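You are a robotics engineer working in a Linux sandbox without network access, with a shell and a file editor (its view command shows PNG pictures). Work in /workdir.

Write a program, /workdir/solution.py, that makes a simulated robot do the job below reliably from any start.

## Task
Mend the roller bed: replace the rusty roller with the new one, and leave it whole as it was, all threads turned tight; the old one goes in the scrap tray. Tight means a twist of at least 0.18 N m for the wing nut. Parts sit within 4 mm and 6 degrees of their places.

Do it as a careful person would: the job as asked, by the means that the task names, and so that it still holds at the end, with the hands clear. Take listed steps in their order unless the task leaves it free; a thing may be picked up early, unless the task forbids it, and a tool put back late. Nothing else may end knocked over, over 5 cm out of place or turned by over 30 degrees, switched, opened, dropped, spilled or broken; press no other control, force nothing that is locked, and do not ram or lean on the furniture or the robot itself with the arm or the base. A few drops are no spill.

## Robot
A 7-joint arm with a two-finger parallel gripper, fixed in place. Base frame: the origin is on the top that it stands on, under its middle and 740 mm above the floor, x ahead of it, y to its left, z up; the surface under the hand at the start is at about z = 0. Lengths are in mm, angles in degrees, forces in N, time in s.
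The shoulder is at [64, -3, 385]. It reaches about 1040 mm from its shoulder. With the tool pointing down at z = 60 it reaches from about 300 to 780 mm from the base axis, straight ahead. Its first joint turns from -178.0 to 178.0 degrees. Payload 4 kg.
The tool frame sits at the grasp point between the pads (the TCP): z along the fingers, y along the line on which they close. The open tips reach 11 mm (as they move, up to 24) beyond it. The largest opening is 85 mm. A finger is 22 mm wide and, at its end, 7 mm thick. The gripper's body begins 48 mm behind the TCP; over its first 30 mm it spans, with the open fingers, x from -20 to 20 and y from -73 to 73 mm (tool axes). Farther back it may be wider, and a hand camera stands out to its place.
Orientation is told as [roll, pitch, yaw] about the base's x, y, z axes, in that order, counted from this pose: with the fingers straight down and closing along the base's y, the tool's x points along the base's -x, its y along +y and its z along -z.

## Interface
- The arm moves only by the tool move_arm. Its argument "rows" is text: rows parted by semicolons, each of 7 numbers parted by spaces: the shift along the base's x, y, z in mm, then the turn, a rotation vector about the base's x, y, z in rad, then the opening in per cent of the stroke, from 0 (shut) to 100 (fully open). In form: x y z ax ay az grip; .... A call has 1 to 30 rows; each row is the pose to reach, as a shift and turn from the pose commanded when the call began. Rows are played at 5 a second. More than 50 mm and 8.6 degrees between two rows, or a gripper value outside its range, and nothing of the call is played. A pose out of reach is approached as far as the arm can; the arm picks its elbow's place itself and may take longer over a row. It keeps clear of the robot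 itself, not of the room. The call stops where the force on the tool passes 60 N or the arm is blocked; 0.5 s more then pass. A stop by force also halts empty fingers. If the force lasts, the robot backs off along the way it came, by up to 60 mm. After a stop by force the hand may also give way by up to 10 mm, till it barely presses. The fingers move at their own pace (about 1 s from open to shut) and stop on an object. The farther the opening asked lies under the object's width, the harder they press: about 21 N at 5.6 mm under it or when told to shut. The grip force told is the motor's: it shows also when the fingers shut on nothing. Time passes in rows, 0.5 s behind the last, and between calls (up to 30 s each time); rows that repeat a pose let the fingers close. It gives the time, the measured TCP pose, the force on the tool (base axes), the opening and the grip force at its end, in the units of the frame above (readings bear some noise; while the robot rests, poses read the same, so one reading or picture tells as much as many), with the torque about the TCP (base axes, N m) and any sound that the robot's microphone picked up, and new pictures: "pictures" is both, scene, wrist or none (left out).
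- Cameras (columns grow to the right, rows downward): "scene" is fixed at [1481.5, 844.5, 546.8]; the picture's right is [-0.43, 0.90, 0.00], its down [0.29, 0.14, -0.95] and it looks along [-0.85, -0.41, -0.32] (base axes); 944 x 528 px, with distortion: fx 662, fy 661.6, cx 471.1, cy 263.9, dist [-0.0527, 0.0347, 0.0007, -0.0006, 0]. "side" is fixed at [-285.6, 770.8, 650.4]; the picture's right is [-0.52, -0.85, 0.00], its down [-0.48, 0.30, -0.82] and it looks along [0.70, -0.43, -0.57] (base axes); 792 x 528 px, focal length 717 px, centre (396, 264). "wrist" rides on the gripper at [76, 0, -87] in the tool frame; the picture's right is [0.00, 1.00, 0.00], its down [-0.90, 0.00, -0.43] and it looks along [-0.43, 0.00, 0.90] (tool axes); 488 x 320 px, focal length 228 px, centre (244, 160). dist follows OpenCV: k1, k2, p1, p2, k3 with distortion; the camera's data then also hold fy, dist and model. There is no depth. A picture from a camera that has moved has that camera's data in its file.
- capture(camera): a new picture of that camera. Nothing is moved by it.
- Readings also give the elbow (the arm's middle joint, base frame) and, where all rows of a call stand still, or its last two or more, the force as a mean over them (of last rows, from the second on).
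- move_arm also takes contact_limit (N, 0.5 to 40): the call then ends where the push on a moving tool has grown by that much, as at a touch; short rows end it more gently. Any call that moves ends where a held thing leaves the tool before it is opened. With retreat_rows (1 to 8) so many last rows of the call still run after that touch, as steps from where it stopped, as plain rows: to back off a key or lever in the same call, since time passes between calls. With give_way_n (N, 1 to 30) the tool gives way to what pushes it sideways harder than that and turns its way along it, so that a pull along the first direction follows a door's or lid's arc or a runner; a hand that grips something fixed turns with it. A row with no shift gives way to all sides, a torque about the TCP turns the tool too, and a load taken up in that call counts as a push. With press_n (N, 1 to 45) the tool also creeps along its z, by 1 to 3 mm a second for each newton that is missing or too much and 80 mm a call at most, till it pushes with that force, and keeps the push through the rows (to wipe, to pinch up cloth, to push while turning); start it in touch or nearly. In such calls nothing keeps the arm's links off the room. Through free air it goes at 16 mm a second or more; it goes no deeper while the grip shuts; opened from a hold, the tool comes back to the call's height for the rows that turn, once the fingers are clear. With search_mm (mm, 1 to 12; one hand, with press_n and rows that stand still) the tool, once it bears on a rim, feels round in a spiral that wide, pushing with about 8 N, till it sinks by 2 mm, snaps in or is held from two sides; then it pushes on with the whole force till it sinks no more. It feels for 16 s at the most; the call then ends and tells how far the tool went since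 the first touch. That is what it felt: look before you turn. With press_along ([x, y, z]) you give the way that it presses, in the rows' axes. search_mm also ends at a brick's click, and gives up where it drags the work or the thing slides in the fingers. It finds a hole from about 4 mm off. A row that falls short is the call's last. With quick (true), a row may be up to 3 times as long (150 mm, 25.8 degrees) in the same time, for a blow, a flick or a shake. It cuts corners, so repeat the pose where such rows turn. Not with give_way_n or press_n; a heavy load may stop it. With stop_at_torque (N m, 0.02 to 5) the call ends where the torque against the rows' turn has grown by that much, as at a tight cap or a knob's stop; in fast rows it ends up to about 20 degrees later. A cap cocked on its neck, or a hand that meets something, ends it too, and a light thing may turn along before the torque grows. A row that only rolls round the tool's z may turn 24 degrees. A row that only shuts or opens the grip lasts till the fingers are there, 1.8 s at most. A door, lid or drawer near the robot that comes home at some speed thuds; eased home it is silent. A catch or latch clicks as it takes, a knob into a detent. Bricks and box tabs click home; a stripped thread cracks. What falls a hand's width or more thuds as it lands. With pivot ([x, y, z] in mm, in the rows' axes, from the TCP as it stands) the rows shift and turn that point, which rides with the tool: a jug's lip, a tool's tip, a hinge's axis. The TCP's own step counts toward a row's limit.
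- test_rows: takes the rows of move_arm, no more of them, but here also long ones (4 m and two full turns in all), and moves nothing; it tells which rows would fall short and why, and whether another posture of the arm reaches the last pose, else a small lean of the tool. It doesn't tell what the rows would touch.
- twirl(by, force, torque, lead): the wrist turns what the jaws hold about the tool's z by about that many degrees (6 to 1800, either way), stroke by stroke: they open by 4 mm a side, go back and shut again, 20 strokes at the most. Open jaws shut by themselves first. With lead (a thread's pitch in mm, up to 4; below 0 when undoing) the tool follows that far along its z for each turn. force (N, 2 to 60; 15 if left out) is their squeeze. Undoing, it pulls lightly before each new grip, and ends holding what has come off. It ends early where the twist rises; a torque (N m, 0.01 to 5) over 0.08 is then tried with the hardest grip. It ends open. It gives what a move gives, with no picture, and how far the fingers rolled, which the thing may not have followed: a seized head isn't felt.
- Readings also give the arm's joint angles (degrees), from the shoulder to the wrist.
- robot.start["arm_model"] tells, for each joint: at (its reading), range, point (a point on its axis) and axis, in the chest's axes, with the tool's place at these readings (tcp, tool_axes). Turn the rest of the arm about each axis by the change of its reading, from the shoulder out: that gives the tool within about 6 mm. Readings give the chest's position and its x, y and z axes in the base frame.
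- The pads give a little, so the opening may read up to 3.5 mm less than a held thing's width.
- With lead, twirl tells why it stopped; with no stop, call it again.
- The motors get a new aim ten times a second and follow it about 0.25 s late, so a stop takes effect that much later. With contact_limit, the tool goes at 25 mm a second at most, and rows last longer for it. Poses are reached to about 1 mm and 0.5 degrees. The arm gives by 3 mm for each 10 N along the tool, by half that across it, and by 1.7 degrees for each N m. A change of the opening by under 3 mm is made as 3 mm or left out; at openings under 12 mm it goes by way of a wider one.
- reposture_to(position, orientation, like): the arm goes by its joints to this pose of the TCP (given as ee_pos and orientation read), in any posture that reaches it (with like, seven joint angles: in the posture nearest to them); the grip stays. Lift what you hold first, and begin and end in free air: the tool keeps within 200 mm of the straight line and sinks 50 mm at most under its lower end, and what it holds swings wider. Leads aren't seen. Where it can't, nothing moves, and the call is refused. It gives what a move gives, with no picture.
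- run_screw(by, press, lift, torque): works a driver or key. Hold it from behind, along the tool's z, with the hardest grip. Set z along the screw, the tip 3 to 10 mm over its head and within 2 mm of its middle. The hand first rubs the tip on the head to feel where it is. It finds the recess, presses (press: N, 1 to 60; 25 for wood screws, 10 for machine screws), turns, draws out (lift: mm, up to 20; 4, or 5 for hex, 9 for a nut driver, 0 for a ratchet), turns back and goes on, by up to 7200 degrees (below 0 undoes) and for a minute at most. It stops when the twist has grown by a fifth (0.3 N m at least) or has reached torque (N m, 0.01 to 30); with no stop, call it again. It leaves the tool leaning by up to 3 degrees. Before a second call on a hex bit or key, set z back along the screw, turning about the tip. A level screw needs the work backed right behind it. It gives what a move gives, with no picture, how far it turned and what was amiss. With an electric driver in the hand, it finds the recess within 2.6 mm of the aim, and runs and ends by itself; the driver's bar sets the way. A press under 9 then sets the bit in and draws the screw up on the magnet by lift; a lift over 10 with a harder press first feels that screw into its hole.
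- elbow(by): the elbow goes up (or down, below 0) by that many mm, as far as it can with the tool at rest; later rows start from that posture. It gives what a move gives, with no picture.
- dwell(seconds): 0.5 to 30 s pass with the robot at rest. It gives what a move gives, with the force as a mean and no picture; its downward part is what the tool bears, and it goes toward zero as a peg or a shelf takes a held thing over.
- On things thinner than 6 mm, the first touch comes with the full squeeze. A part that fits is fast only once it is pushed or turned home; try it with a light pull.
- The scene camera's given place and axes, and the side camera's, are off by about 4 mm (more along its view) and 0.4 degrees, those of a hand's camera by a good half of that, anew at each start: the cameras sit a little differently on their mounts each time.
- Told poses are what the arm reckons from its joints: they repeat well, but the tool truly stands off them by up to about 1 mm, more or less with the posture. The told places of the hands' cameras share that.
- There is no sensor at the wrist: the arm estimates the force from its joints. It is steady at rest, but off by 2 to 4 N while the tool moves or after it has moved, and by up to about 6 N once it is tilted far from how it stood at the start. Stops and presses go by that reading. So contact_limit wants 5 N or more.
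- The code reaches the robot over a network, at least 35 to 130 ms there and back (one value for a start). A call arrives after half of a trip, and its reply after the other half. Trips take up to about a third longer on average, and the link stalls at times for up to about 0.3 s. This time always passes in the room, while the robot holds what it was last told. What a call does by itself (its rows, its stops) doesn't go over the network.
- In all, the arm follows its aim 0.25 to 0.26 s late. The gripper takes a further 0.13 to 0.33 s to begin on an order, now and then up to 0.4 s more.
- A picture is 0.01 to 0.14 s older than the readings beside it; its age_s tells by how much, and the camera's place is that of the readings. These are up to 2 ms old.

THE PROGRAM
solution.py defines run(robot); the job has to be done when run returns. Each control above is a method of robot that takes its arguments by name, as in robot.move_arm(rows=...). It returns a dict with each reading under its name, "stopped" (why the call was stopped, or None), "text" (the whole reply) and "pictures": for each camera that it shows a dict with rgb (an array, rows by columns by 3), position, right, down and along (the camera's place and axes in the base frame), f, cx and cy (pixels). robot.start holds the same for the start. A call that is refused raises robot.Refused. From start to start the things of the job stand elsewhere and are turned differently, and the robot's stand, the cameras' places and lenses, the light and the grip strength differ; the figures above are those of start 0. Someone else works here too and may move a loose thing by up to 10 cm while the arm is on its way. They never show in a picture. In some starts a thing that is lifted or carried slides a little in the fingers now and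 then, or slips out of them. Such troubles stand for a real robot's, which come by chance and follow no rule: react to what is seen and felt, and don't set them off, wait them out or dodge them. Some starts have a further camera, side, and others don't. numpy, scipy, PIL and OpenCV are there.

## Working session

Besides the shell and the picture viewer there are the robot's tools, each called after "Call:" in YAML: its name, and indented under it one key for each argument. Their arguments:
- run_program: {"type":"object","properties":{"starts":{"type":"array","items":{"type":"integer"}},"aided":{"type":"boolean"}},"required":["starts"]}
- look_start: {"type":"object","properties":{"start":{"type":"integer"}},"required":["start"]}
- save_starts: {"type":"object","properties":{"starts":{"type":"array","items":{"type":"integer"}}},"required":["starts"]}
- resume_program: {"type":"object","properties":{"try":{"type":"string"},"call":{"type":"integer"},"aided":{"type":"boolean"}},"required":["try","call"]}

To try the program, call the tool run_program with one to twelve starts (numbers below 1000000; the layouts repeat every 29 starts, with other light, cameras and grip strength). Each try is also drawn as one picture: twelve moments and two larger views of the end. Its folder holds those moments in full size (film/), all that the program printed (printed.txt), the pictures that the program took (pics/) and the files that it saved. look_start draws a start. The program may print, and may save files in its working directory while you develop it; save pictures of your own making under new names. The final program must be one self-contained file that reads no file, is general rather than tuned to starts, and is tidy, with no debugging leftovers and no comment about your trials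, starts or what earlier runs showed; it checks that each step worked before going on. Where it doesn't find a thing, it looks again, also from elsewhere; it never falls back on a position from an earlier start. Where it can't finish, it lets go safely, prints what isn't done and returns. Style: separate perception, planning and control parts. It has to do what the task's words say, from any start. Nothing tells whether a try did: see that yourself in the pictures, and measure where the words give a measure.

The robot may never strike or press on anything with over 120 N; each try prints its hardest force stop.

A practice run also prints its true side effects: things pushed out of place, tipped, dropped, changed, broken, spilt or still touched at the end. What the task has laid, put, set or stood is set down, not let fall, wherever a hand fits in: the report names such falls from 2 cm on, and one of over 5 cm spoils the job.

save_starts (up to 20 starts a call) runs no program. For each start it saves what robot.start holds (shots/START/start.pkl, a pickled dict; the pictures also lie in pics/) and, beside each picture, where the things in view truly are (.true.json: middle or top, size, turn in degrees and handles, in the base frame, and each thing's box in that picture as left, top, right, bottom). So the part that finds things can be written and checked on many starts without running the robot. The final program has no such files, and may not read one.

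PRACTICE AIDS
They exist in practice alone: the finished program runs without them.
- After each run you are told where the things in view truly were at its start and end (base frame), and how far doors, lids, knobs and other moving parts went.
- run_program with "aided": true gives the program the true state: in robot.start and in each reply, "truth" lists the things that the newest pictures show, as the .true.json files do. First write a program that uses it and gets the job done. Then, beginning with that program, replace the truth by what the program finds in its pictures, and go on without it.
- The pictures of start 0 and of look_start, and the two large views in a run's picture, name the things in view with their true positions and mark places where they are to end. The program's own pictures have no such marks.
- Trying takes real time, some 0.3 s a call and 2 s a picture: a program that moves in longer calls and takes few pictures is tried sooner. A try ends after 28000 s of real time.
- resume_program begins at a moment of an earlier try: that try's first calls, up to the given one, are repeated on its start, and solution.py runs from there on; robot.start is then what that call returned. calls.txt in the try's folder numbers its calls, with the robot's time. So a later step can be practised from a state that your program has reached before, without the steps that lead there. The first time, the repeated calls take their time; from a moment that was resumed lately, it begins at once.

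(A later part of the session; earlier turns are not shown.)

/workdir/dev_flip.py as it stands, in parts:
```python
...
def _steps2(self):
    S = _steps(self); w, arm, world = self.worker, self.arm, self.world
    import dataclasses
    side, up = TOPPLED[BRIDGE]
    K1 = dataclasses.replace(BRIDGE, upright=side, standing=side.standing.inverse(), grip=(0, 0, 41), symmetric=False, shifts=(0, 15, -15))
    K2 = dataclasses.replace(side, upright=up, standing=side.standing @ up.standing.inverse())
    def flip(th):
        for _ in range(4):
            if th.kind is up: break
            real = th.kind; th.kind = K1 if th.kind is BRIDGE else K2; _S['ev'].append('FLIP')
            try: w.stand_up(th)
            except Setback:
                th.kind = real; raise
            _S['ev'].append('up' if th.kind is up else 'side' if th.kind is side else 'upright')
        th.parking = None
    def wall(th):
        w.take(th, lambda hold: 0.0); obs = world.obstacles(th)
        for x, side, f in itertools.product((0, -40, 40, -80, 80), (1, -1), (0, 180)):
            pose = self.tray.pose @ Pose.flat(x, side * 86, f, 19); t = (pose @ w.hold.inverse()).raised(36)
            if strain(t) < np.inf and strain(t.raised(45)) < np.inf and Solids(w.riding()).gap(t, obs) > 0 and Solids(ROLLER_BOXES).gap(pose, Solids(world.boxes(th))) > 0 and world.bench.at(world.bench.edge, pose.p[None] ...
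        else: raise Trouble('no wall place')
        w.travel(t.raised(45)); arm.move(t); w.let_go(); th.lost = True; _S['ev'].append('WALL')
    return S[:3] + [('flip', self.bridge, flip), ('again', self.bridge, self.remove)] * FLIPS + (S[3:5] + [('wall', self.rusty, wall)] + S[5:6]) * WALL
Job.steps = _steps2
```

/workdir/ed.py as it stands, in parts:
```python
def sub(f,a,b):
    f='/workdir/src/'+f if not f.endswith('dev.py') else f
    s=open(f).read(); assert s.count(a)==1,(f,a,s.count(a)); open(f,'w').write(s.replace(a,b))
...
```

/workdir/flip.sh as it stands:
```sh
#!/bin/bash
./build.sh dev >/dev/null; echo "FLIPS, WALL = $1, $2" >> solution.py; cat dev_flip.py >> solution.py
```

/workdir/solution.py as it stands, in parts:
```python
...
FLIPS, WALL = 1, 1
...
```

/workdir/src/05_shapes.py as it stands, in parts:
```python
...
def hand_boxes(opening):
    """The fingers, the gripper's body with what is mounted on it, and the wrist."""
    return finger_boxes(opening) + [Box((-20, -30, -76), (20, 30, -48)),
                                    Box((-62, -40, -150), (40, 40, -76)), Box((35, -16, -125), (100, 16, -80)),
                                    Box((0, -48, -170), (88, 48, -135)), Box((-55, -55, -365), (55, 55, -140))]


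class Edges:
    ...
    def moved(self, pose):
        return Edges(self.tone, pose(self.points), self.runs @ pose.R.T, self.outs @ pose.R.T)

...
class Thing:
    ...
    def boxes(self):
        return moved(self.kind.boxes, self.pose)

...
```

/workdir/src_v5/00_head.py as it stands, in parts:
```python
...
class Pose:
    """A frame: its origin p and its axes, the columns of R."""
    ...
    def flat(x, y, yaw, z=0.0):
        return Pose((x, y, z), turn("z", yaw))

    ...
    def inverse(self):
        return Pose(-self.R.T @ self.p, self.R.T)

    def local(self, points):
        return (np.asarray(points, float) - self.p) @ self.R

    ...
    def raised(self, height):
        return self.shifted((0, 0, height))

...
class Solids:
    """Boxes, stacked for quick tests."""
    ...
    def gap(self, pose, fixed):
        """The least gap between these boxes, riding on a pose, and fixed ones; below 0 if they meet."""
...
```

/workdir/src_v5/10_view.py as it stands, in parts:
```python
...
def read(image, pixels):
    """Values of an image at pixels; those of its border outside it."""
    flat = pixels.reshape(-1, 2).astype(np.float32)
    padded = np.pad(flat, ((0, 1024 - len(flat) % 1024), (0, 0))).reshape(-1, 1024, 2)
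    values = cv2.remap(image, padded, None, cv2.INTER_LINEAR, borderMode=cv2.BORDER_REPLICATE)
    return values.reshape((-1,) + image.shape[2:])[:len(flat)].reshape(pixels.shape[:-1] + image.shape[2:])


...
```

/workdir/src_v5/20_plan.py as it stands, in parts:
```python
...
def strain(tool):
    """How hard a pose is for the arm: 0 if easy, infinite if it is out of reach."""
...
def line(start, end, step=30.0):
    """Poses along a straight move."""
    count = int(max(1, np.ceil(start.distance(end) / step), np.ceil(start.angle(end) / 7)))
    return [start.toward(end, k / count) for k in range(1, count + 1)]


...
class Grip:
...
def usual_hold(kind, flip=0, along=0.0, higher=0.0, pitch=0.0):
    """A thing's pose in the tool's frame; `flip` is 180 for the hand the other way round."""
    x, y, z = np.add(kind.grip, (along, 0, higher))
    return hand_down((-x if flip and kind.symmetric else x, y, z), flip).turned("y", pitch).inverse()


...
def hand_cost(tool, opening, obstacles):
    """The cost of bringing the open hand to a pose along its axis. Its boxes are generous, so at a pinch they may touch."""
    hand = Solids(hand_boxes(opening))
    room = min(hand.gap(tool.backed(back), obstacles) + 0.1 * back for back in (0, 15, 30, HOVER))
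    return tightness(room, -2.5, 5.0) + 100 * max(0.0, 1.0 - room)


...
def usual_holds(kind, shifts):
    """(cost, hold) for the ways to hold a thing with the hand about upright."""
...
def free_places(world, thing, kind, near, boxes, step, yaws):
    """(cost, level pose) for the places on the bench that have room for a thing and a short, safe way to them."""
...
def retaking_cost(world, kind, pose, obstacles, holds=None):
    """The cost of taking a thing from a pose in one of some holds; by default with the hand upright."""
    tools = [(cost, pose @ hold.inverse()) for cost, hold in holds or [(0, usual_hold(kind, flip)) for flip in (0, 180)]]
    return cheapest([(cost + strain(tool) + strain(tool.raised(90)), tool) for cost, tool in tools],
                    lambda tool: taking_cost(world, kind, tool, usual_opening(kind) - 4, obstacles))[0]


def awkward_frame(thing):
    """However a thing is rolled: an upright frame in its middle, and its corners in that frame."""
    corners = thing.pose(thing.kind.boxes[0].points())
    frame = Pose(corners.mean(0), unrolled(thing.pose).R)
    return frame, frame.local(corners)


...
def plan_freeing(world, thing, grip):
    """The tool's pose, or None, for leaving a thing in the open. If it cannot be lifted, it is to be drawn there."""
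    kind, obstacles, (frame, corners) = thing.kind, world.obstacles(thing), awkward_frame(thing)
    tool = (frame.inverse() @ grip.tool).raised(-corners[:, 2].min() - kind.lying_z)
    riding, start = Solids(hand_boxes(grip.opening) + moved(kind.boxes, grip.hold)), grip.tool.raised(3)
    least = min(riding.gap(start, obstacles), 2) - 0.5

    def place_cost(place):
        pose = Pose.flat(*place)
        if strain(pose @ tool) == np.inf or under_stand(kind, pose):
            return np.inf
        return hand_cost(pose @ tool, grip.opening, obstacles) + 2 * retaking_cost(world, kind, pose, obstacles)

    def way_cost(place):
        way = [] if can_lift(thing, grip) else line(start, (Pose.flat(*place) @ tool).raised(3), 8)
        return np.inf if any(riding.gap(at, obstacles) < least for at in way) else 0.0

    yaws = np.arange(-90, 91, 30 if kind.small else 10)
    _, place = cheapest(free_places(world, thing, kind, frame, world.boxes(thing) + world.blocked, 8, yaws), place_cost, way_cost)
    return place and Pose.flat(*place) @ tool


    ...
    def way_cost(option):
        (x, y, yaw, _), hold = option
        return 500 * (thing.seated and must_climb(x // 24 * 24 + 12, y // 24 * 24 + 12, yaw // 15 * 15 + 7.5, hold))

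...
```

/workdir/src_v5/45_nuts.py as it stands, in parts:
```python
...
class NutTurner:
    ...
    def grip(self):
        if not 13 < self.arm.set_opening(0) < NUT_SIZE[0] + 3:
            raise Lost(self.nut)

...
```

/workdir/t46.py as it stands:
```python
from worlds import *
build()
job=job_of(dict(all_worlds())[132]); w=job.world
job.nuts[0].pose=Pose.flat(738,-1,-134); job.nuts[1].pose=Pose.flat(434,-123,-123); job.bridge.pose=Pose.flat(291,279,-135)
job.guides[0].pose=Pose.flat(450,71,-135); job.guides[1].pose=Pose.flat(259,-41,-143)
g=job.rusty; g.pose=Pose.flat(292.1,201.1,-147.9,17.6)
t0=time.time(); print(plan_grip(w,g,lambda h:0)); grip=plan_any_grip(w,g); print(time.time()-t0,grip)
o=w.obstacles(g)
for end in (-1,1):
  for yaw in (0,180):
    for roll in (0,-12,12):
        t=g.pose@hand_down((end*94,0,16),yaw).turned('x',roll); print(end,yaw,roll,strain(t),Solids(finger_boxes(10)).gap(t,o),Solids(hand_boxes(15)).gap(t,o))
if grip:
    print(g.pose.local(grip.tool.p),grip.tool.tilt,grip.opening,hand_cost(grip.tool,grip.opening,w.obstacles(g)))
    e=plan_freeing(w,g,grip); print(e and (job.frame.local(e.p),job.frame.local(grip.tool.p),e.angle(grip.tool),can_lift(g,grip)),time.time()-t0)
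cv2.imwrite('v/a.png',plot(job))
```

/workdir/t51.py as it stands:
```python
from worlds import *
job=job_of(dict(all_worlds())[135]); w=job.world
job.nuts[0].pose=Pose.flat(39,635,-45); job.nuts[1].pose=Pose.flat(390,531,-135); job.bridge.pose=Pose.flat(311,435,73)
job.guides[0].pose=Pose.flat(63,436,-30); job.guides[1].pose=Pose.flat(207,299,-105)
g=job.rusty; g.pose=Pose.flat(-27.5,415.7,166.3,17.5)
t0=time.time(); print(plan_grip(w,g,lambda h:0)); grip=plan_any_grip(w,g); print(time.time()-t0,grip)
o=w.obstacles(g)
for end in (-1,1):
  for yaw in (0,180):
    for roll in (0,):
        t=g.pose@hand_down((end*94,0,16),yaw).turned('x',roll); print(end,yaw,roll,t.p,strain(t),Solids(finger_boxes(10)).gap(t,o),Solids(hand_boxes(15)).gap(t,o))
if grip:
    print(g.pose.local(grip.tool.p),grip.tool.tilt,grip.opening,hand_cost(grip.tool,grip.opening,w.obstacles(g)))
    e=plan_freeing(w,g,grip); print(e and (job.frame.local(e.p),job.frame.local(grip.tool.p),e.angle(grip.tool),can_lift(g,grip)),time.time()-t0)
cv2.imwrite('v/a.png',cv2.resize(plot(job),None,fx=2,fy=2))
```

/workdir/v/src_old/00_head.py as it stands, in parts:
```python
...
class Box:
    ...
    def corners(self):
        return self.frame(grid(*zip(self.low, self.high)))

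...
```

View /workdir/v/a.png

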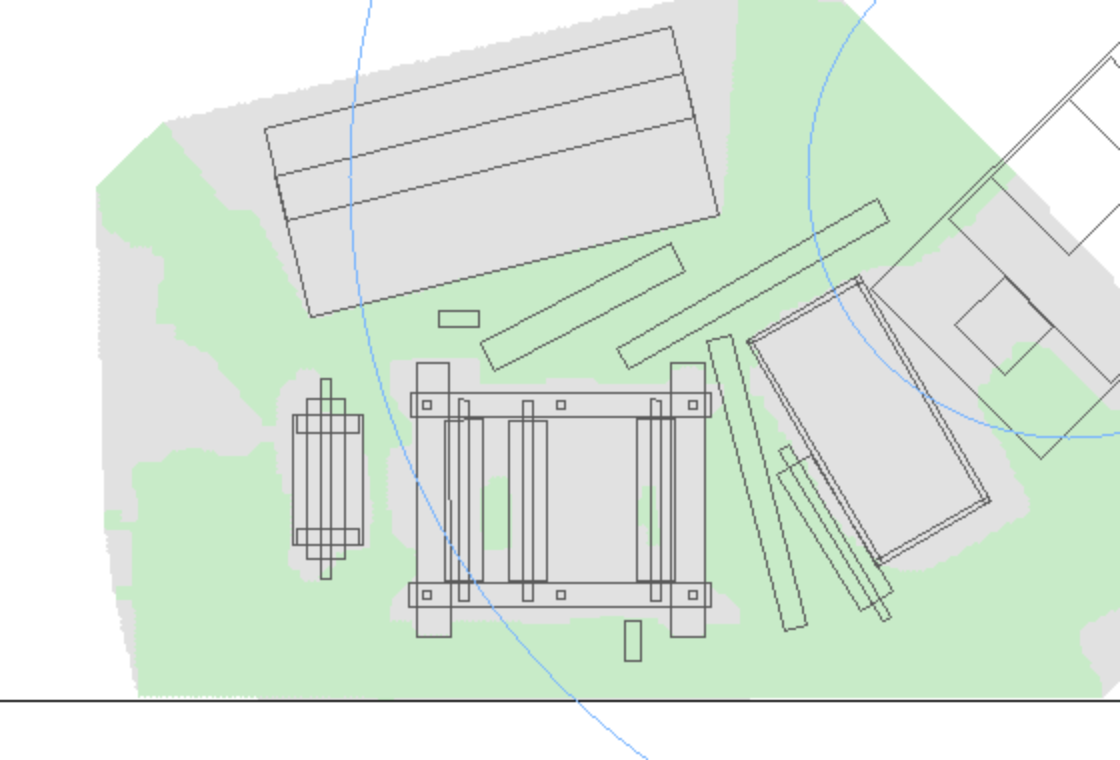

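```bash
cd /workdir && cat >> t51.py <<'E'
kind,obstacles,(frame,corners)=g.kind,o,awkward_frame(g)
tool=(frame.inverse()@grip.tool).raised(-corners[:,2].min()-kind.lying_z)
riding,start=Solids(hand_boxes(grip.opening)+moved(kind.boxes,grip.hold)),grip.tool.raised(3)
least=min(riding.gap(start,obstacles),2)-0.5; print('least',least)
P=sorted(free_places(w,g,kind,frame,w.boxes(g),8,np.arange(-90,91,10)))
print(len(P))
for c,p in [x for x in P if np.hypot(x[1][0]-frame.p[0],x[1][1]-frame.p[1])<140][:40]:
    pose=Pose.flat(*p); way=line(start,(pose@tool).raised(3),8)
    print(round(c),frame.local(pose.p),round(pose.yaw-frame.yaw),strain(pose@tool),round(hand_cost(pose@tool,grip.opening,o)),retaking_cost(w,kind,pose,o),retaking_cost(w,kind,pose,o,usual_holds(kind,kind.shifts)),round(min(riding.gap(a,o) for a in way),1))
E
python3 t51.py | tail -44
```

```text
None
1.9467391967773438 Grip(pose=<lib.Pose object at 0x7fdb0cd42810>, hold=<lib.Pose object at 0x7fdb0cd71b50>, opening=50)
-1 0 0 [ 64. 393.  34.] 0.0 3.513366703191486 1.0138274228873785
-1 180 0 [ 64. 393.  34.] 1.5714487997548332 3.5133667031914886 1.0138274228873811
1 0 0 [-119.  438.   34.] 0.0 9.5 9.5
1 180 0 [-119.  438.   34.] 12.955400286984897 9.5 9.5
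[65. -0. 10.] 180.0 50 5.616431405335398
None 7.6608312129974365
least -0.5420014531761694
5057
612 [99. 94.  2.] -90 0.0 0 0.0 0.0 -37.8
612 [99. 94.  2.] -270 14.22904167149062 0 0.0 0.0 -37.9
644 [100.  86.   2.] -90 0.0 0 0.0 0.0 -37.7
644 [100.  86.   2.] -270 14.61273873440092 0 0.0 0.0 -36.4
657 [108.  88.   2.] -90 0.0 0 0.0 0.0 -37.8
657 [108.  88.   2.] -270 14.120276777258937 0 0.0 0.0 -34.7
659 [93. 84.  2.] -90 0.0 3 3.50047425419093 3.50047425419093 -37.7
659 [93. 84.  2.] -270 15.118333510141241 12 3.50047425419093 3.50047425419093 -37.8
674 [91. 92.  2.] -90 0.0 11 11.674738508136226 11.674738508136226 -37.7
674 [91. 92.  2.] -270 16.165136902190888 107 11.674738508136226 11.674738508136226 -37.9
674 [102.  79.   2.] -90 0.0 0 0.0 0.0 -37.7
674 [102.  79.   2.] -270 14.98329955906783 0 0.0 0.0 -33.0
684 [95. 77.  2.] -90 0.0 0 0.0 0.0 -37.6
684 [95. 77.  2.] -270 15.484784532291656 4 0.0 0.0 -34.9
697 [49. -8.  2.] 0 0.0 0 inf 15.599272649006174 1.2
697 [87. 75.  2.] -90 0.0 265 282.8785193252964 235.04488686604626 -37.6Traceback (most recent call last):
  File "/workdir/t51.py", line 24, in <module>
    print(round(c),frame.local(pose.p),round(pose.yaw-frame.yaw),strain(pose@tool),round(hand_cost(pose@tool,grip.opening,o)),retaking_cost(w,kind,pose,o),retaking_cost(w,kind,pose,o,usual_holds(kind,kind.shifts)),round(min(riding.gap(a,o) for a in way),1))
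                                                                                   ~~~~~^^^^^^^^^^^^^^^^^^^^^^^^^^^^^^^^^^^^^
OverflowError: cannot convert float infinity to integer
```

```bash
cd /workdir && PYTHONPATH=. python3 - <<'E'
from ed import *
sub('20_plan.py','''    least = min(riding.gap(start, obstacles), 2) - 0.5
''','''    least = min(riding.gap(start, obstacles), 2) - 0.5
    holds = [(abs(along), usual_hold(kind, flip, along)) for flip in (0, 180) for along in kind.shifts]
''')
sub('20_plan.py','2 * retaking_cost(world, kind, pose, obstacles)\n\n    def way_cost(place)','2 * retaking_cost(world, kind, pose, obstacles, holds)\n\n    def way_cost(place)')
E
python3 t51.py 2>&1| head -8; python3 t46.py | tail -2
python3 - <<'E'
s=open('/workdir/dev_flip.py').read()
s=s.replace("S[:3] + [('flip', self.bridge, flip), ('again', self.bridge, self.remove)] * FLIPS","S[:3] + [('flip', self.bridge, flip), ('again', self.bridge, self.remove)] * FLIPS")
open('/workdir/dev_flip.py','w').write(s)
E
./flip.sh 1 1
```

```text
None
1.8566596508026123 Grip(pose=<lib.Pose object at 0x7f3034e268d0>, hold=<lib.Pose object at 0x7f3034e55af0>, opening=50)
-1 0 0 [ 64. 393.  34.] 0.0 3.513366703191486 1.0138274228873785
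-1 180 0 [ 64. 393.  34.] 1.5714487997548332 3.5133667031914886 1.0138274228873811
1 0 0 [-119.  438.   34.] 0.0 9.5 9.5
1 180 0 [-119.  438.   34.] 12.955400286984897 9.5 9.5
[65. -0. 10.] 180.0 50 5.616431405335398
(array([ 328., -135.,   29.]), array([309., -89.,  28.]), 7.340370729662187e-16, np.False_) 3.0293171405792236
[94.  0. 16.] 167.99999999999997 15.0 4.193376097785524
(array([395.,  33.,  35.]), array([407., 125.,  34.]), 10.00000000000001, np.False_) 1.665675401687622
```

Call:
run_program:
  starts: [135,137,138,139,140,141]
  aided: true

```text
start 135: the program ran to its end; ended at 847 s after 513 calls; force stops 0; side effects: none; picture: runs/051_start135/film.png
truly, at the start (base frame, mm): roller middle [259.0, 655.0, 47.0], turned -135.0 degrees; roller middle [214.0, 609.0, 47.0], turned -135.0 degrees; new roller middle [370.0, 737.0, 27.0], turned -135.0 degrees; roller middle [123.0, 519.0, 47.0], turned -135.0 degrees; side guide middle [124.0, 654.0, 68.0], turned -135.0 degrees; side guide middle [258.0, 520.0, 68.0], turned -135.0 degrees; gauge bridge middle [191.0, 587.0, 97.0], turned -135.0 degrees; wing nut middle [124.0, 654.0, 123.0], turned -135.0 degrees; wing nut middle [258.0, 520.0, 123.0], turned -135.0 degrees; rusty roller middle [168.0, 564.0, 47.0], turned -135.0 degrees; bed scrap top [28.0, 312.0, 4.0], turned -105.0 degrees; scrap tray middle [28.0, 312.0, 20.0], turned -105.0 degrees; leaflet middle [471.0, 404.0, 133.0], turned -121.0 degrees
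truly, at the end (base frame, mm): roller middle [259.0, 655.0, 47.0], turned -135.0 degrees; roller middle [214.0, 609.0, 47.0], turned -135.0 degrees; new roller middle [370.0, 737.0, 27.0], turned -135.0 degrees; roller middle [123.0, 519.0, 47.0], turned -135.0 degrees; side guide middle [-168.0, 307.0, 14.0], turned -105.0 degrees; side guide middle [295.0, 396.0, 14.0], turned -120.0 degrees; gauge bridge middle [39.0, 467.0, 15.0], turned 46.0 degrees; wing nut middle [40.0, 642.0, 11.0], turned -45.0 degrees; wing nut middle [248.0, 434.0, 11.0], turned -44.0 degrees; rusty roller middle [280.0, 164.0, 19.0], turned 60.0 degrees; bed scrap top [28.0, 312.0, 4.0], turned -105.0 degrees; leaflet middle [471.0, 404.0, 133.0], turned -121.0 degrees; scrap tray middle [28.0, 312.0, 20.0], turned -105.0 degrees
Stopped: no wall place. Not done: wall; lay the rusty roller in the scrap tray.
FLIP; stand_up bridge #203; locate bridge #229; side; FLIP; stand_up bridge #256; locate bridge #282; up; stand_up bridge #305; locate bridge #344; REPOSTURE #374; back #374; REPOSTURE #377; stand_up bridge #378; locate bridge #402; back #510 calls 513 t 846.8

start 137: the program ran to its end; ended at 838 s after 464 calls; force stops 0; side effects: none; picture: runs/051_start137/film.png
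truly, at the start (base frame, mm): roller middle [655.0, -117.0, 47.0], turned 135.0 degrees; roller middle [610.0, -72.0, 47.0], turned 135.0 degrees; new roller middle [661.0, -235.0, 19.0], turned -39.0 degrees; roller middle [519.0, 19.0, 47.0], turned 135.0 degrees; side guide middle [654.0, 18.0, 68.0], turned 135.0 degrees; side guide middle [520.0, -116.0, 68.0], turned 135.0 degrees; gauge bridge middle [587.0, -49.0, 97.0], turned 135.0 degrees; wing nut middle [654.0, 18.0, 123.0], turned 135.0 degrees; wing nut middle [520.0, -116.0, 123.0], turned 135.0 degrees; rusty roller middle [564.0, -27.0, 47.0], turned 135.0 degrees; bed scrap top [418.0, 149.0, 4.0], turned 143.0 degrees; leaflet middle [324.0, -265.0, 133.0], turned 137.0 degrees
truly, at the end (base frame, mm): roller middle [655.0, -117.0, 47.0], turned 135.0 degrees; roller middle [610.0, -72.0, 47.0], turned 135.0 degrees; new roller middle [661.0, -235.0, 19.0], turned -39.0 degrees; roller middle [519.0, 19.0, 47.0], turned 135.0 degrees; side guide middle [291.0, 223.0, 14.0], turned -135.0 degrees; side guide middle [587.0, -426.0, 14.0], turned 30.0 degrees; gauge bridge middle [467.0, -201.0, 15.0], turned 45.0 degrees; wing nut middle [636.0, 102.0, 11.0], turned -135.0 degrees; wing nut middle [323.0, -73.0, 11.0], turned 135.0 degrees; rusty roller middle [351.0, 199.0, 19.0], turned 143.0 degrees; bed scrap top [419.0, 149.0, 4.0], turned 143.0 degrees; scrap tray middle [419.0, 149.0, 20.0], turned 143.0 degrees
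Stopped: the hand cannot get at the rusty roller. Not done: lay the rusty roller in the scrap tray.
FLIP; stand_up bridge #213; locate bridge #237; side; FLIP; stand_up bridge #254; locate bridge #274; up; stand_up bridge #291; locate bridge #314; stand_up bridge #329; locate bridge #352; REPOSTURE #369; WALL; locate rusty roller #437; get_free rusty roller #446; back #452; locate rusty roller #453; get_free rusty roller #462; back #462 calls 465 t 838.3

start 138: the program ran to its end; ended at 951 s after 522 calls; force stops 0; side effects: none; picture: runs/051_start138/film.png
truly, at the start (base frame, mm): roller middle [655.0, -117.0, 47.0], turned 135.0 degrees; roller middle [610.0, -72.0, 47.0], turned 135.0 degrees; new roller middle [737.0, -228.0, 27.0], turned 135.0 degrees; roller middle [519.0, 19.0, 47.0], turned 135.0 degrees; side guide middle [654.0, 18.0, 68.0], turned 135.0 degrees; side guide middle [520.0, -116.0, 68.0], turned 135.0 degrees; gauge bridge middle [587.0, -49.0, 97.0], turned 135.0 degrees; wing nut middle [654.0, 18.0, 123.0], turned 135.0 degrees; wing nut middle [520.0, -116.0, 123.0], turned 135.0 degrees; rusty roller middle [564.0, -27.0, 47.0], turned 135.0 degrees; bed scrap top [365.0, 133.0, 4.0], turned 141.0 degrees; leaflet middle [308.0, -268.0, 133.0], turned 132.0 degrees
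truly, at the end (base frame, mm): roller middle [655.0, -117.0, 47.0], turned 135.0 degrees; roller middle [610.0, -72.0, 47.0], turned 135.0 degrees; new roller middle [737.0, -228.0, 27.0], turned 135.0 degrees; roller middle [519.0, 19.0, 47.0], turned 135.0 degrees; side guide middle [635.0, -385.0, 14.0], turned -157.0 degrees; side guide middle [347.0, -72.0, 14.0], turned 158.0 degrees; gauge bridge middle [468.0, -216.0, 15.0], turned 48.0 degrees; wing nut middle [635.0, 103.0, 11.0], turned -136.0 degrees; wing nut middle [563.0, -337.0, 11.0], turned 135.0 degrees; rusty roller middle [366.0, 134.0, 23.0], turned 141.0 degrees; bed scrap top [366.0, 132.0, 4.0], turned 141.0 degrees; scrap tray middle [366.0, 132.0, 20.0], turned 141.0 degrees; leaflet middle [308.0, -268.0, 133.0], turned 132.0 degrees
The roller bed is mended.
FLIP; stand_up bridge #210; locate bridge #234; side; FLIP; stand_up bridge #249; locate bridge #269; up; stand_up bridge #285; locate bridge #318; REPOSTURE #335; stand_up bridge #336; locate bridge #358; REPOSTURE #376; DROP side guide i #426 z158; back #426; locate side guide #428; WALL; locate rusty roller #468; get_free rusty roller #477; back #488; locate rusty roller #490; back #520 calls 523 t 950.8

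start 139: the program ran to its end; ended at 598 s after 337 calls; force stops 0; side effects: none; picture: runs/051_start139/film.png
truly, at the start (base frame, mm): roller middle [300.0, -201.0, 47.0], turned -45.0 degrees; roller middle [345.0, -246.0, 47.0], turned -45.0 degrees; new roller middle [304.0, -85.0, 19.0], turned 141.0 degrees; roller middle [436.0, -337.0, 47.0], turned -45.0 degrees; side guide middle [301.0, -336.0, 68.0], turned -45.0 degrees; side guide middle [435.0, -202.0, 68.0], turned -45.0 degrees; gauge bridge middle [368.0, -269.0, 97.0], turned -45.0 degrees; wing nut middle [301.0, -336.0, 123.0], turned -45.0 degrees; wing nut middle [435.0, -202.0, 123.0], turned -45.0 degrees; rusty roller middle [390.0, -291.0, 47.0], turned -45.0 degrees; bed scrap top [715.0, -489.0, 4.0], turned -70.0 degrees
truly, at the end (base frame, mm): roller middle [300.0, -201.0, 47.0], turned -45.0 degrees; roller middle [345.0, -246.0, 47.0], turned -45.0 degrees; new roller middle [304.0, -85.0, 19.0], turned 141.0 degrees; roller middle [436.0, -337.0, 47.0], turned -45.0 degrees; side guide middle [300.0, -336.0, 68.0], turned -45.0 degrees; side guide middle [435.0, -202.0, 68.0], turned -45.0 degrees; gauge bridge middle [310.0, -212.0, 98.0], turned -44.0 degrees; wing nut middle [310.0, -421.0, 11.0], turned 12.0 degrees; wing nut middle [575.0, -228.0, 11.0], turned -128.0 degrees; rusty roller middle [390.0, -291.0, 47.0], turned -45.0 degrees; bed scrap top [715.0, -489.0, 4.0], turned -70.0 degrees; leaflet middle [603.0, -63.0, 133.0], turned -47.0 degrees
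Stopped: the bridge is nowhere to be seen. Not done: again; take off a side guide; take off a side guide; wall; lay the rusty roller in the scrap tray.
DROP wing nut is  #194 z85; back #194; locate wing nut #196; FLIP; stand_up bridge #227; locate bridge #250; side; FLIP; stand_up bridge #265; locate bridge #286; up; stand_up bridge #301; locate bridge #326; back #336 calls 338 t 598.4

start 140: the program ran to its end; ended at 522 s after 296 calls; force stops 0; side effects: none; picture: runs/051_start140/film.png
truly, at the start (base frame, mm): roller middle [454.0, 20.0, 47.0], turned 0.0 degrees; roller middle [518.0, 20.0, 47.0], turned 0.0 degrees; new roller middle [375.0, -11.0, 19.0], turned -11.0 degrees; roller middle [646.0, 20.0, 47.0], turned 0.0 degrees; side guide middle [550.0, -75.0, 68.0], turned 0.0 degrees; side guide middle [550.0, 115.0, 68.0], turned 0.0 degrees; gauge bridge middle [550.0, 20.0, 97.0], turned 0.0 degrees; wing nut middle [550.0, -75.0, 123.0], turned 0.0 degrees; wing nut middle [550.0, 115.0, 123.0], turned 0.0 degrees; rusty roller middle [582.0, 20.0, 47.0], turned 0.0 degrees; bed scrap top [932.0, 17.0, 4.0], turned -7.0 degrees; leaflet middle [608.0, 304.0, 133.0], turned -3.0 degrees
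truly, at the end (base frame, mm): roller middle [454.0, 20.0, 47.0], turned 0.0 degrees; roller middle [518.0, 20.0, 47.0], turned 0.0 degrees; new roller middle [375.0, -11.0, 19.0], turned -11.0 degrees; roller middle [646.0, 20.0, 47.0], turned 0.0 degrees; side guide middle [550.0, -75.0, 68.0], turned 0.0 degrees; side guide middle [550.0, 115.0, 68.0], turned 0.0 degrees; gauge bridge middle [233.0, 355.0, 16.0], turned -95.0 degrees; wing nut middle [494.0, -132.0, 11.0], turned 59.0 degrees; wing nut middle [486.0, 172.0, 11.0], turned -95.0 degrees; rusty roller middle [582.0, 20.0, 47.0], turned 0.0 degrees; bed scrap top [932.0, 17.0, 4.0], turned -7.0 degrees; leaflet middle [608.0, 304.0, 133.0], turned -3.0 degrees
Stopped: there is no room to stand the bridge up. Not done: flip; again; take off a side guide; take off a side guide; wall; lay the rusty roller in the scrap tray.
FLIP; stand_up bridge #218; locate bridge #248; side; FLIP; stand_up bridge #271; back #293 calls 297 t 521.8

start 141: the program ran to its end; ended at 617 s after 363 calls; force stops 0; side effects: none; picture: runs/051_start141/film.png
truly, at the start (base frame, mm): roller middle [596.0, 330.0, 47.0], turned -180.0 degrees; roller middle [532.0, 330.0, 47.0], turned -180.0 degrees; new roller middle [733.0, 310.0, 27.0], turned -180.0 degrees; roller middle [404.0, 330.0, 47.0], turned -180.0 degrees; side guide middle [500.0, 425.0, 68.0], turned -180.0 degrees; side guide middle [500.0, 235.0, 68.0], turned -180.0 degrees; gauge bridge middle [500.0, 330.0, 97.0], turned -180.0 degrees; wing nut middle [500.0, 425.0, 123.0], turned -180.0 degrees; wing nut middle [500.0, 235.0, 123.0], turned -180.0 degrees; rusty roller middle [468.0, 330.0, 47.0], turned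 -180.0 degrees; bed scrap top [148.0, 305.0, 4.0], turned 149.0 degrees; leaflet middle [404.0, -4.0, 133.0], turned -172.0 degrees
truly, at the end (base frame, mm): roller middle [596.0, 330.0, 47.0], turned -180.0 degrees; roller middle [532.0, 330.0, 47.0], turned -180.0 degrees; new roller middle [733.0, 310.0, 27.0], turned -180.0 degrees; roller middle [404.0, 330.0, 47.0], turned -180.0 degrees; side guide middle [500.0, 425.0, 68.0], turned 180.0 degrees; side guide middle [500.0, 235.0, 68.0], turned 180.0 degrees; gauge bridge middle [381.0, 330.0, 98.0], turned -3.0 degrees; wing nut middle [557.0, 481.0, 11.0], turned -74.0 degrees; wing nut middle [635.0, 147.0, 11.0], turned 153.0 degrees; rusty roller middle [468.0, 330.0, 47.0], turned -180.0 degrees; bed scrap top [148.0, 305.0, 4.0], turned 149.0 degrees
Stopped: the bridge is nowhere to be seen. Not done: again; take off a side guide; take off a side guide; wall; lay the rusty roller in the scrap tray.
DROP wing nut is  #98 z157; back #98; locate wing nut #100; FLIP; stand_up bridge #212; locate bridge #244; side; FLIP; stand_up bridge #260; locate bridge #284; up; stand_up bridge #315; locate bridge #342; back #362 calls 364 t 617.0
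```

```bash
cd /workdir && for s in 139 141; do tail -16 runs/051_start$s/log.txt | cut -c1-260; echo; done; tail -22 runs/051_start137/log.txt | cut -c1-220; grep -n "locate bridge #344" -A8 runs/051_start135/log.txt | cut -c1-400
```

```text
    > lift  #310
      inspect #312 False q0.00 [-0.7  0.3 26.2][-0.1 -0.1 -0. ] ERR [-0.1 -1.1  0.4] yaw 0.4 tilt 180
  #323 t582 [ 309.5 -210.3  108.4] F [-0.5, -0.7, -3.3] Tz -0.18 w 32.0 stopped in row 2: the force on the tool changed by as much as was asked; the commanded pose now lies on the ro 
  > locate bridge #326
    SHORT #329 [ 328.7 -229.5  258.5][-116.9    0.1   45.1] t: 591.6 | ee_pos: [328.7, -229.5, 258.5] | orientation: [-63.1, -0.1, -134.9] | force: [0.1, -1.0, -2.1] | wrist_torque: [0.19, 0.35, -0.33] | gripper_width: 85.3 | grip_force: 0.1 | joint angles: [-
    SHORT #330 [ 328.8 -229.5  261.4][-117.3   -0.2   45.1] t: 592.4 | ee_pos: [328.8, -229.5, 261.4] | orientation: [-62.7, 0.2, -134.9] | force: [-0.4, -0.4, -1.6] | wrist_torque: [0.02, 0.3, -0.12] | gripper_width: 85.3 | grip_force: 0.1 | joint angles: [-4
    SHORT #331 [ 329.  -229.5  264.3][-117.6    0.2   45.1] t: 593.3 | ee_pos: [329.0, -229.5, 264.3] | orientation: [-62.4, -0.2, -134.9] | force: [-1.2, -0.6, -1.2] | wrist_torque: [0.18, 0.13, -0.35] | gripper_width: 85.3 | grip_force: 0.1 | joint angles: [
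    SHORT #332 [ 328.8 -229.4  267.4][-118.    -0.1   45.1] t: 594.1 | ee_pos: [328.8, -229.4, 267.4] | orientation: [-62.0, 0.1, -134.9] | force: [-1.3, -0.9, -0.9] | wrist_torque: [0.09, 0.09, -0.57] | gripper_width: 85.3 | grip_force: 0.0 | joint angles: [-
    SHORT #333 [ 328.9 -230.1  271.8][-118.4   -0.4   44.6] t: 595.0 | ee_pos: [328.9, -230.1, 271.8] | orientation: [-61.6, 0.4, -135.4] | force: [-0.9, -0.8, -1.7] | wrist_torque: [0.25, 0.15, -0.42] | gripper_width: 85.3 | grip_force: 0.0 | joint angles: [-
    SHORT #334 [ 329.5 -230.2  276.1][-119.1   -0.2   44.6] t: 595.9 | ee_pos: [329.5, -230.2, 276.1] | orientation: [-60.9, 0.2, -135.4] | force: [-0.7, -0.8, -1.7] | wrist_torque: [0.17, 0.25, -0.3] | gripper_width: 85.3 | grip_force: 0.0 | joint angles: [-4
    SHORT #335 [ 329.5 -230.5  280.4][-119.6   -0.5   44.6] t: 596.7 | ee_pos: [329.5, -230.5, 280.4] | orientation: [-60.4, 0.5, -135.4] | force: [-1.2, -0.5, -1.8] | wrist_torque: [0.25, 0.29, -0.44] | gripper_width: 85.3 | grip_force: 0.1 | joint angles: [-
    SHORT #336 [ 329.5 -230.3  283.3][-119.8   -0.1   44.6] t: 597.6 | ee_pos: [329.5, -230.3, 283.3] | orientation: [-60.2, 0.1, -135.4] | force: [-0.5, -0.3, -1.7] | wrist_torque: [0.26, 0.21, -0.37] | gripper_width: 85.3 | grip_force: 0.0 | joint angles: [-
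    ! Trouble('the bridge is nowhere to be seen')
  ! Trouble('the bridge is nowhere to be seen')
> back_off  #336
  SHORT #337 [ 330.2 -231.5  284.3][-120.2   -0.3   44.6] t: 598.4 | ee_pos: [330.2, -231.5, 284.3] | orientation: [-59.8, 0.3, -135.4] | force: [-0.7, -0.6, -1.6] | wrist_torque: [0.18, 0.26, -0.35] | gripper_width: 85.3 | grip_force: 0.0 | joint angles: [-44

    still_there #328 True q1.00 [ 64.6 409.3  -0.4][   0.     0.  -127.1] ERR [ 0.6  1.3 -0.4] yaw -0.1 tilt 180
    inspect #330 False q0.00 [ 0.4 -0.  25.8][  0.    0.  179.8] ERR [ 0.7  1.3 -0.4] yaw -0.1 tilt 180
    > lift  #330
      inspect #332 False q0.00 [ 0.4 -0.  25.8][  0.    0.  179.8] ERR [ 0.7  1.2 -0.5] yaw -0.1 tilt 180
  #339 t584 [378.  330.9 107.7] F [2.1, 0.4, 0.3] Tz 0.21 w 32.0 stopped in row 2: the force on the tool changed by as much as was asked; the commanded pose now lies on the ro 
  > locate bridge #342
    SHORT #344 [406.2 330.6 163.6][-117.4   -0.5   89.2] t: 591.4 | ee_pos: [406.2, 330.6, 163.6] | orientation: [-62.6, 0.5, -90.8] | force: [3.1, 0.5, 0.4] | wrist_torque: [-0.08, 0.13, 0.21] | gripper_width: 85.3 | grip_force: 0.1 | joint angles: [18.3, 87.
    SHORT #345 [408.8 331.5 192.2][-118.2   -0.7   88.6] t: 592.5 | ee_pos: [408.8, 331.5, 192.2] | orientation: [-61.8, 0.7, -91.4] | force: [5.2, -0.5, -0.1] | wrist_torque: [0.0, 0.32, 0.01] | gripper_width: 85.3 | grip_force: 0.1 | joint angles: [19.4, 82.
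    SHORT #346 [411.  330.8 212.1][-118.5   -0.9   87.6] t: 593.3 | ee_pos: [411.0, 330.8, 212.1] | orientation: [-61.5, 0.9, -92.4] | force: [3.0, -0.4, -1.4] | wrist_torque: [0.13, 0.36, 0.04] | gripper_width: 85.3 | grip_force: 0.0 | joint angles: [18.2, 80
    SHORT #347 [412.7 330.6 226.7][-118.8   -1.4   87.6] t: 594.1 | ee_pos: [412.7, 330.6, 226.7] | orientation: [-61.2, 1.4, -92.4] | force: [1.7, 0.0, -0.8] | wrist_torque: [0.14, 0.12, 0.06] | gripper_width: 85.3 | grip_force: 0.1 | joint angles: [17.5, 79.
    SHORT #348 [413.1 331.  238.4][-119.2   -1.5   86.9] t: 594.9 | ee_pos: [413.1, 331.0, 238.4] | orientation: [-60.8, 1.5, -93.1] | force: [3.3, -0.6, 0.1] | wrist_torque: [0.04, 0.22, -0.02] | gripper_width: 85.3 | grip_force: 0.2 | joint angles: [17.0, 78
    SHORT #349 [415.3 331.1 251.4][-119.9   -1.7   86.4] t: 595.7 | ee_pos: [415.3, 331.1, 251.4] | orientation: [-60.1, 1.7, -93.6] | force: [4.4, 0.4, -0.1] | wrist_torque: [-0.03, 0.38, 0.2] | gripper_width: 85.3 | grip_force: 0.1 | joint angles: [16.6, 76.
    SHORT #350 [416.  331.2 261.7][-120.2   -2.1   85.9] t: 596.5 | ee_pos: [416.0, 331.2, 261.7] | orientation: [-59.8, 2.1, -94.1] | force: [4.2, 0.8, -0.9] | wrist_torque: [-0.04, 0.33, 0.11] | gripper_width: 85.3 | grip_force: 0.1 | joint angles: [15.6, 76
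    ! Trouble('the bridge is nowhere to be seen')
  ! Trouble('the bridge is nowhere to be seen')
> back_off  #362

  > lift  #430
    inspect #432 True q0.99 [-3.6  0.1  9.5][  -0.4    0.  -179.9] ERR [0.5 0.5 0.7] yaw 0.1 tilt 0
> let_go  #435
> locate rusty roller #437
  =  [351.4 199.5  19.2][   0.     0.6 -126.4] ERR [0.4 0.5 0.2] yaw 0.6 tilt 9
> scrap rusty roller #446
  > take rusty roller #446
    > get_free rusty roller #446
      still_there #450 True q0.00 [351.4 199.5  19.2][   0.     0.6 -126.4] ERR [0.4 0.5 0.2] yaw 0.6 tilt 9
      #452 t811 [406.6 274.5  58.2] F [0.1, -0.3, 3.1] Tz -0.11 w 15.5 stopped in row 2: the force on the tool changed by as much as was asked; the commanded pose now lies on the ro 
      ! Lost('the rusty roller is not where it should be')
    ! Lost('the rusty roller is not where it should be')
  ! Lost('the rusty roller is not where it should be')
> back_off  #452
> locate rusty roller #453
  =  [351.6 199.6  19.5][   0.     0.3 -126.5] ERR [0.6 0.6 0.5] yaw 0.5 tilt 9
> scrap rusty roller #462
  > take rusty roller #462
    > get_free rusty roller #462
    ! Trouble('the hand cannot get at the rusty roller')
  ! Trouble('the hand cannot get at the rusty roller')
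> back_off  #462
104:  > locate bridge #344
105-    = TOPPLED [135.2 533.1  81.9][ -0.6  -0.6 135.4] ERR [ 0.2  0.9 -0.1] yaw -0.6 tilt 90
106-> back_off  #374
107-> stand_up bridge #378
108-  > take bridge #378
109-    still_there #382 True q1.00 [135.2 532.7  82. ][ -0.6  -0.6 135.4] ERR [ 0.2  0.4 -0.1] yaw -0.6 tilt 90
110-    still_there #385 True q1.00 [135.3 532.7  82.1][ -0.6  -0.6 135.4] ERR [0.3 0.5 0.1] yaw -0.6 tilt 90
111-    inspect #387 False q0.00 [-0.7 -9.2 44.2][0.1 0.2 0.1] ERR [0.2 0.4 0.1] yaw -25.5 tilt 90
112-    > lift  #387
```

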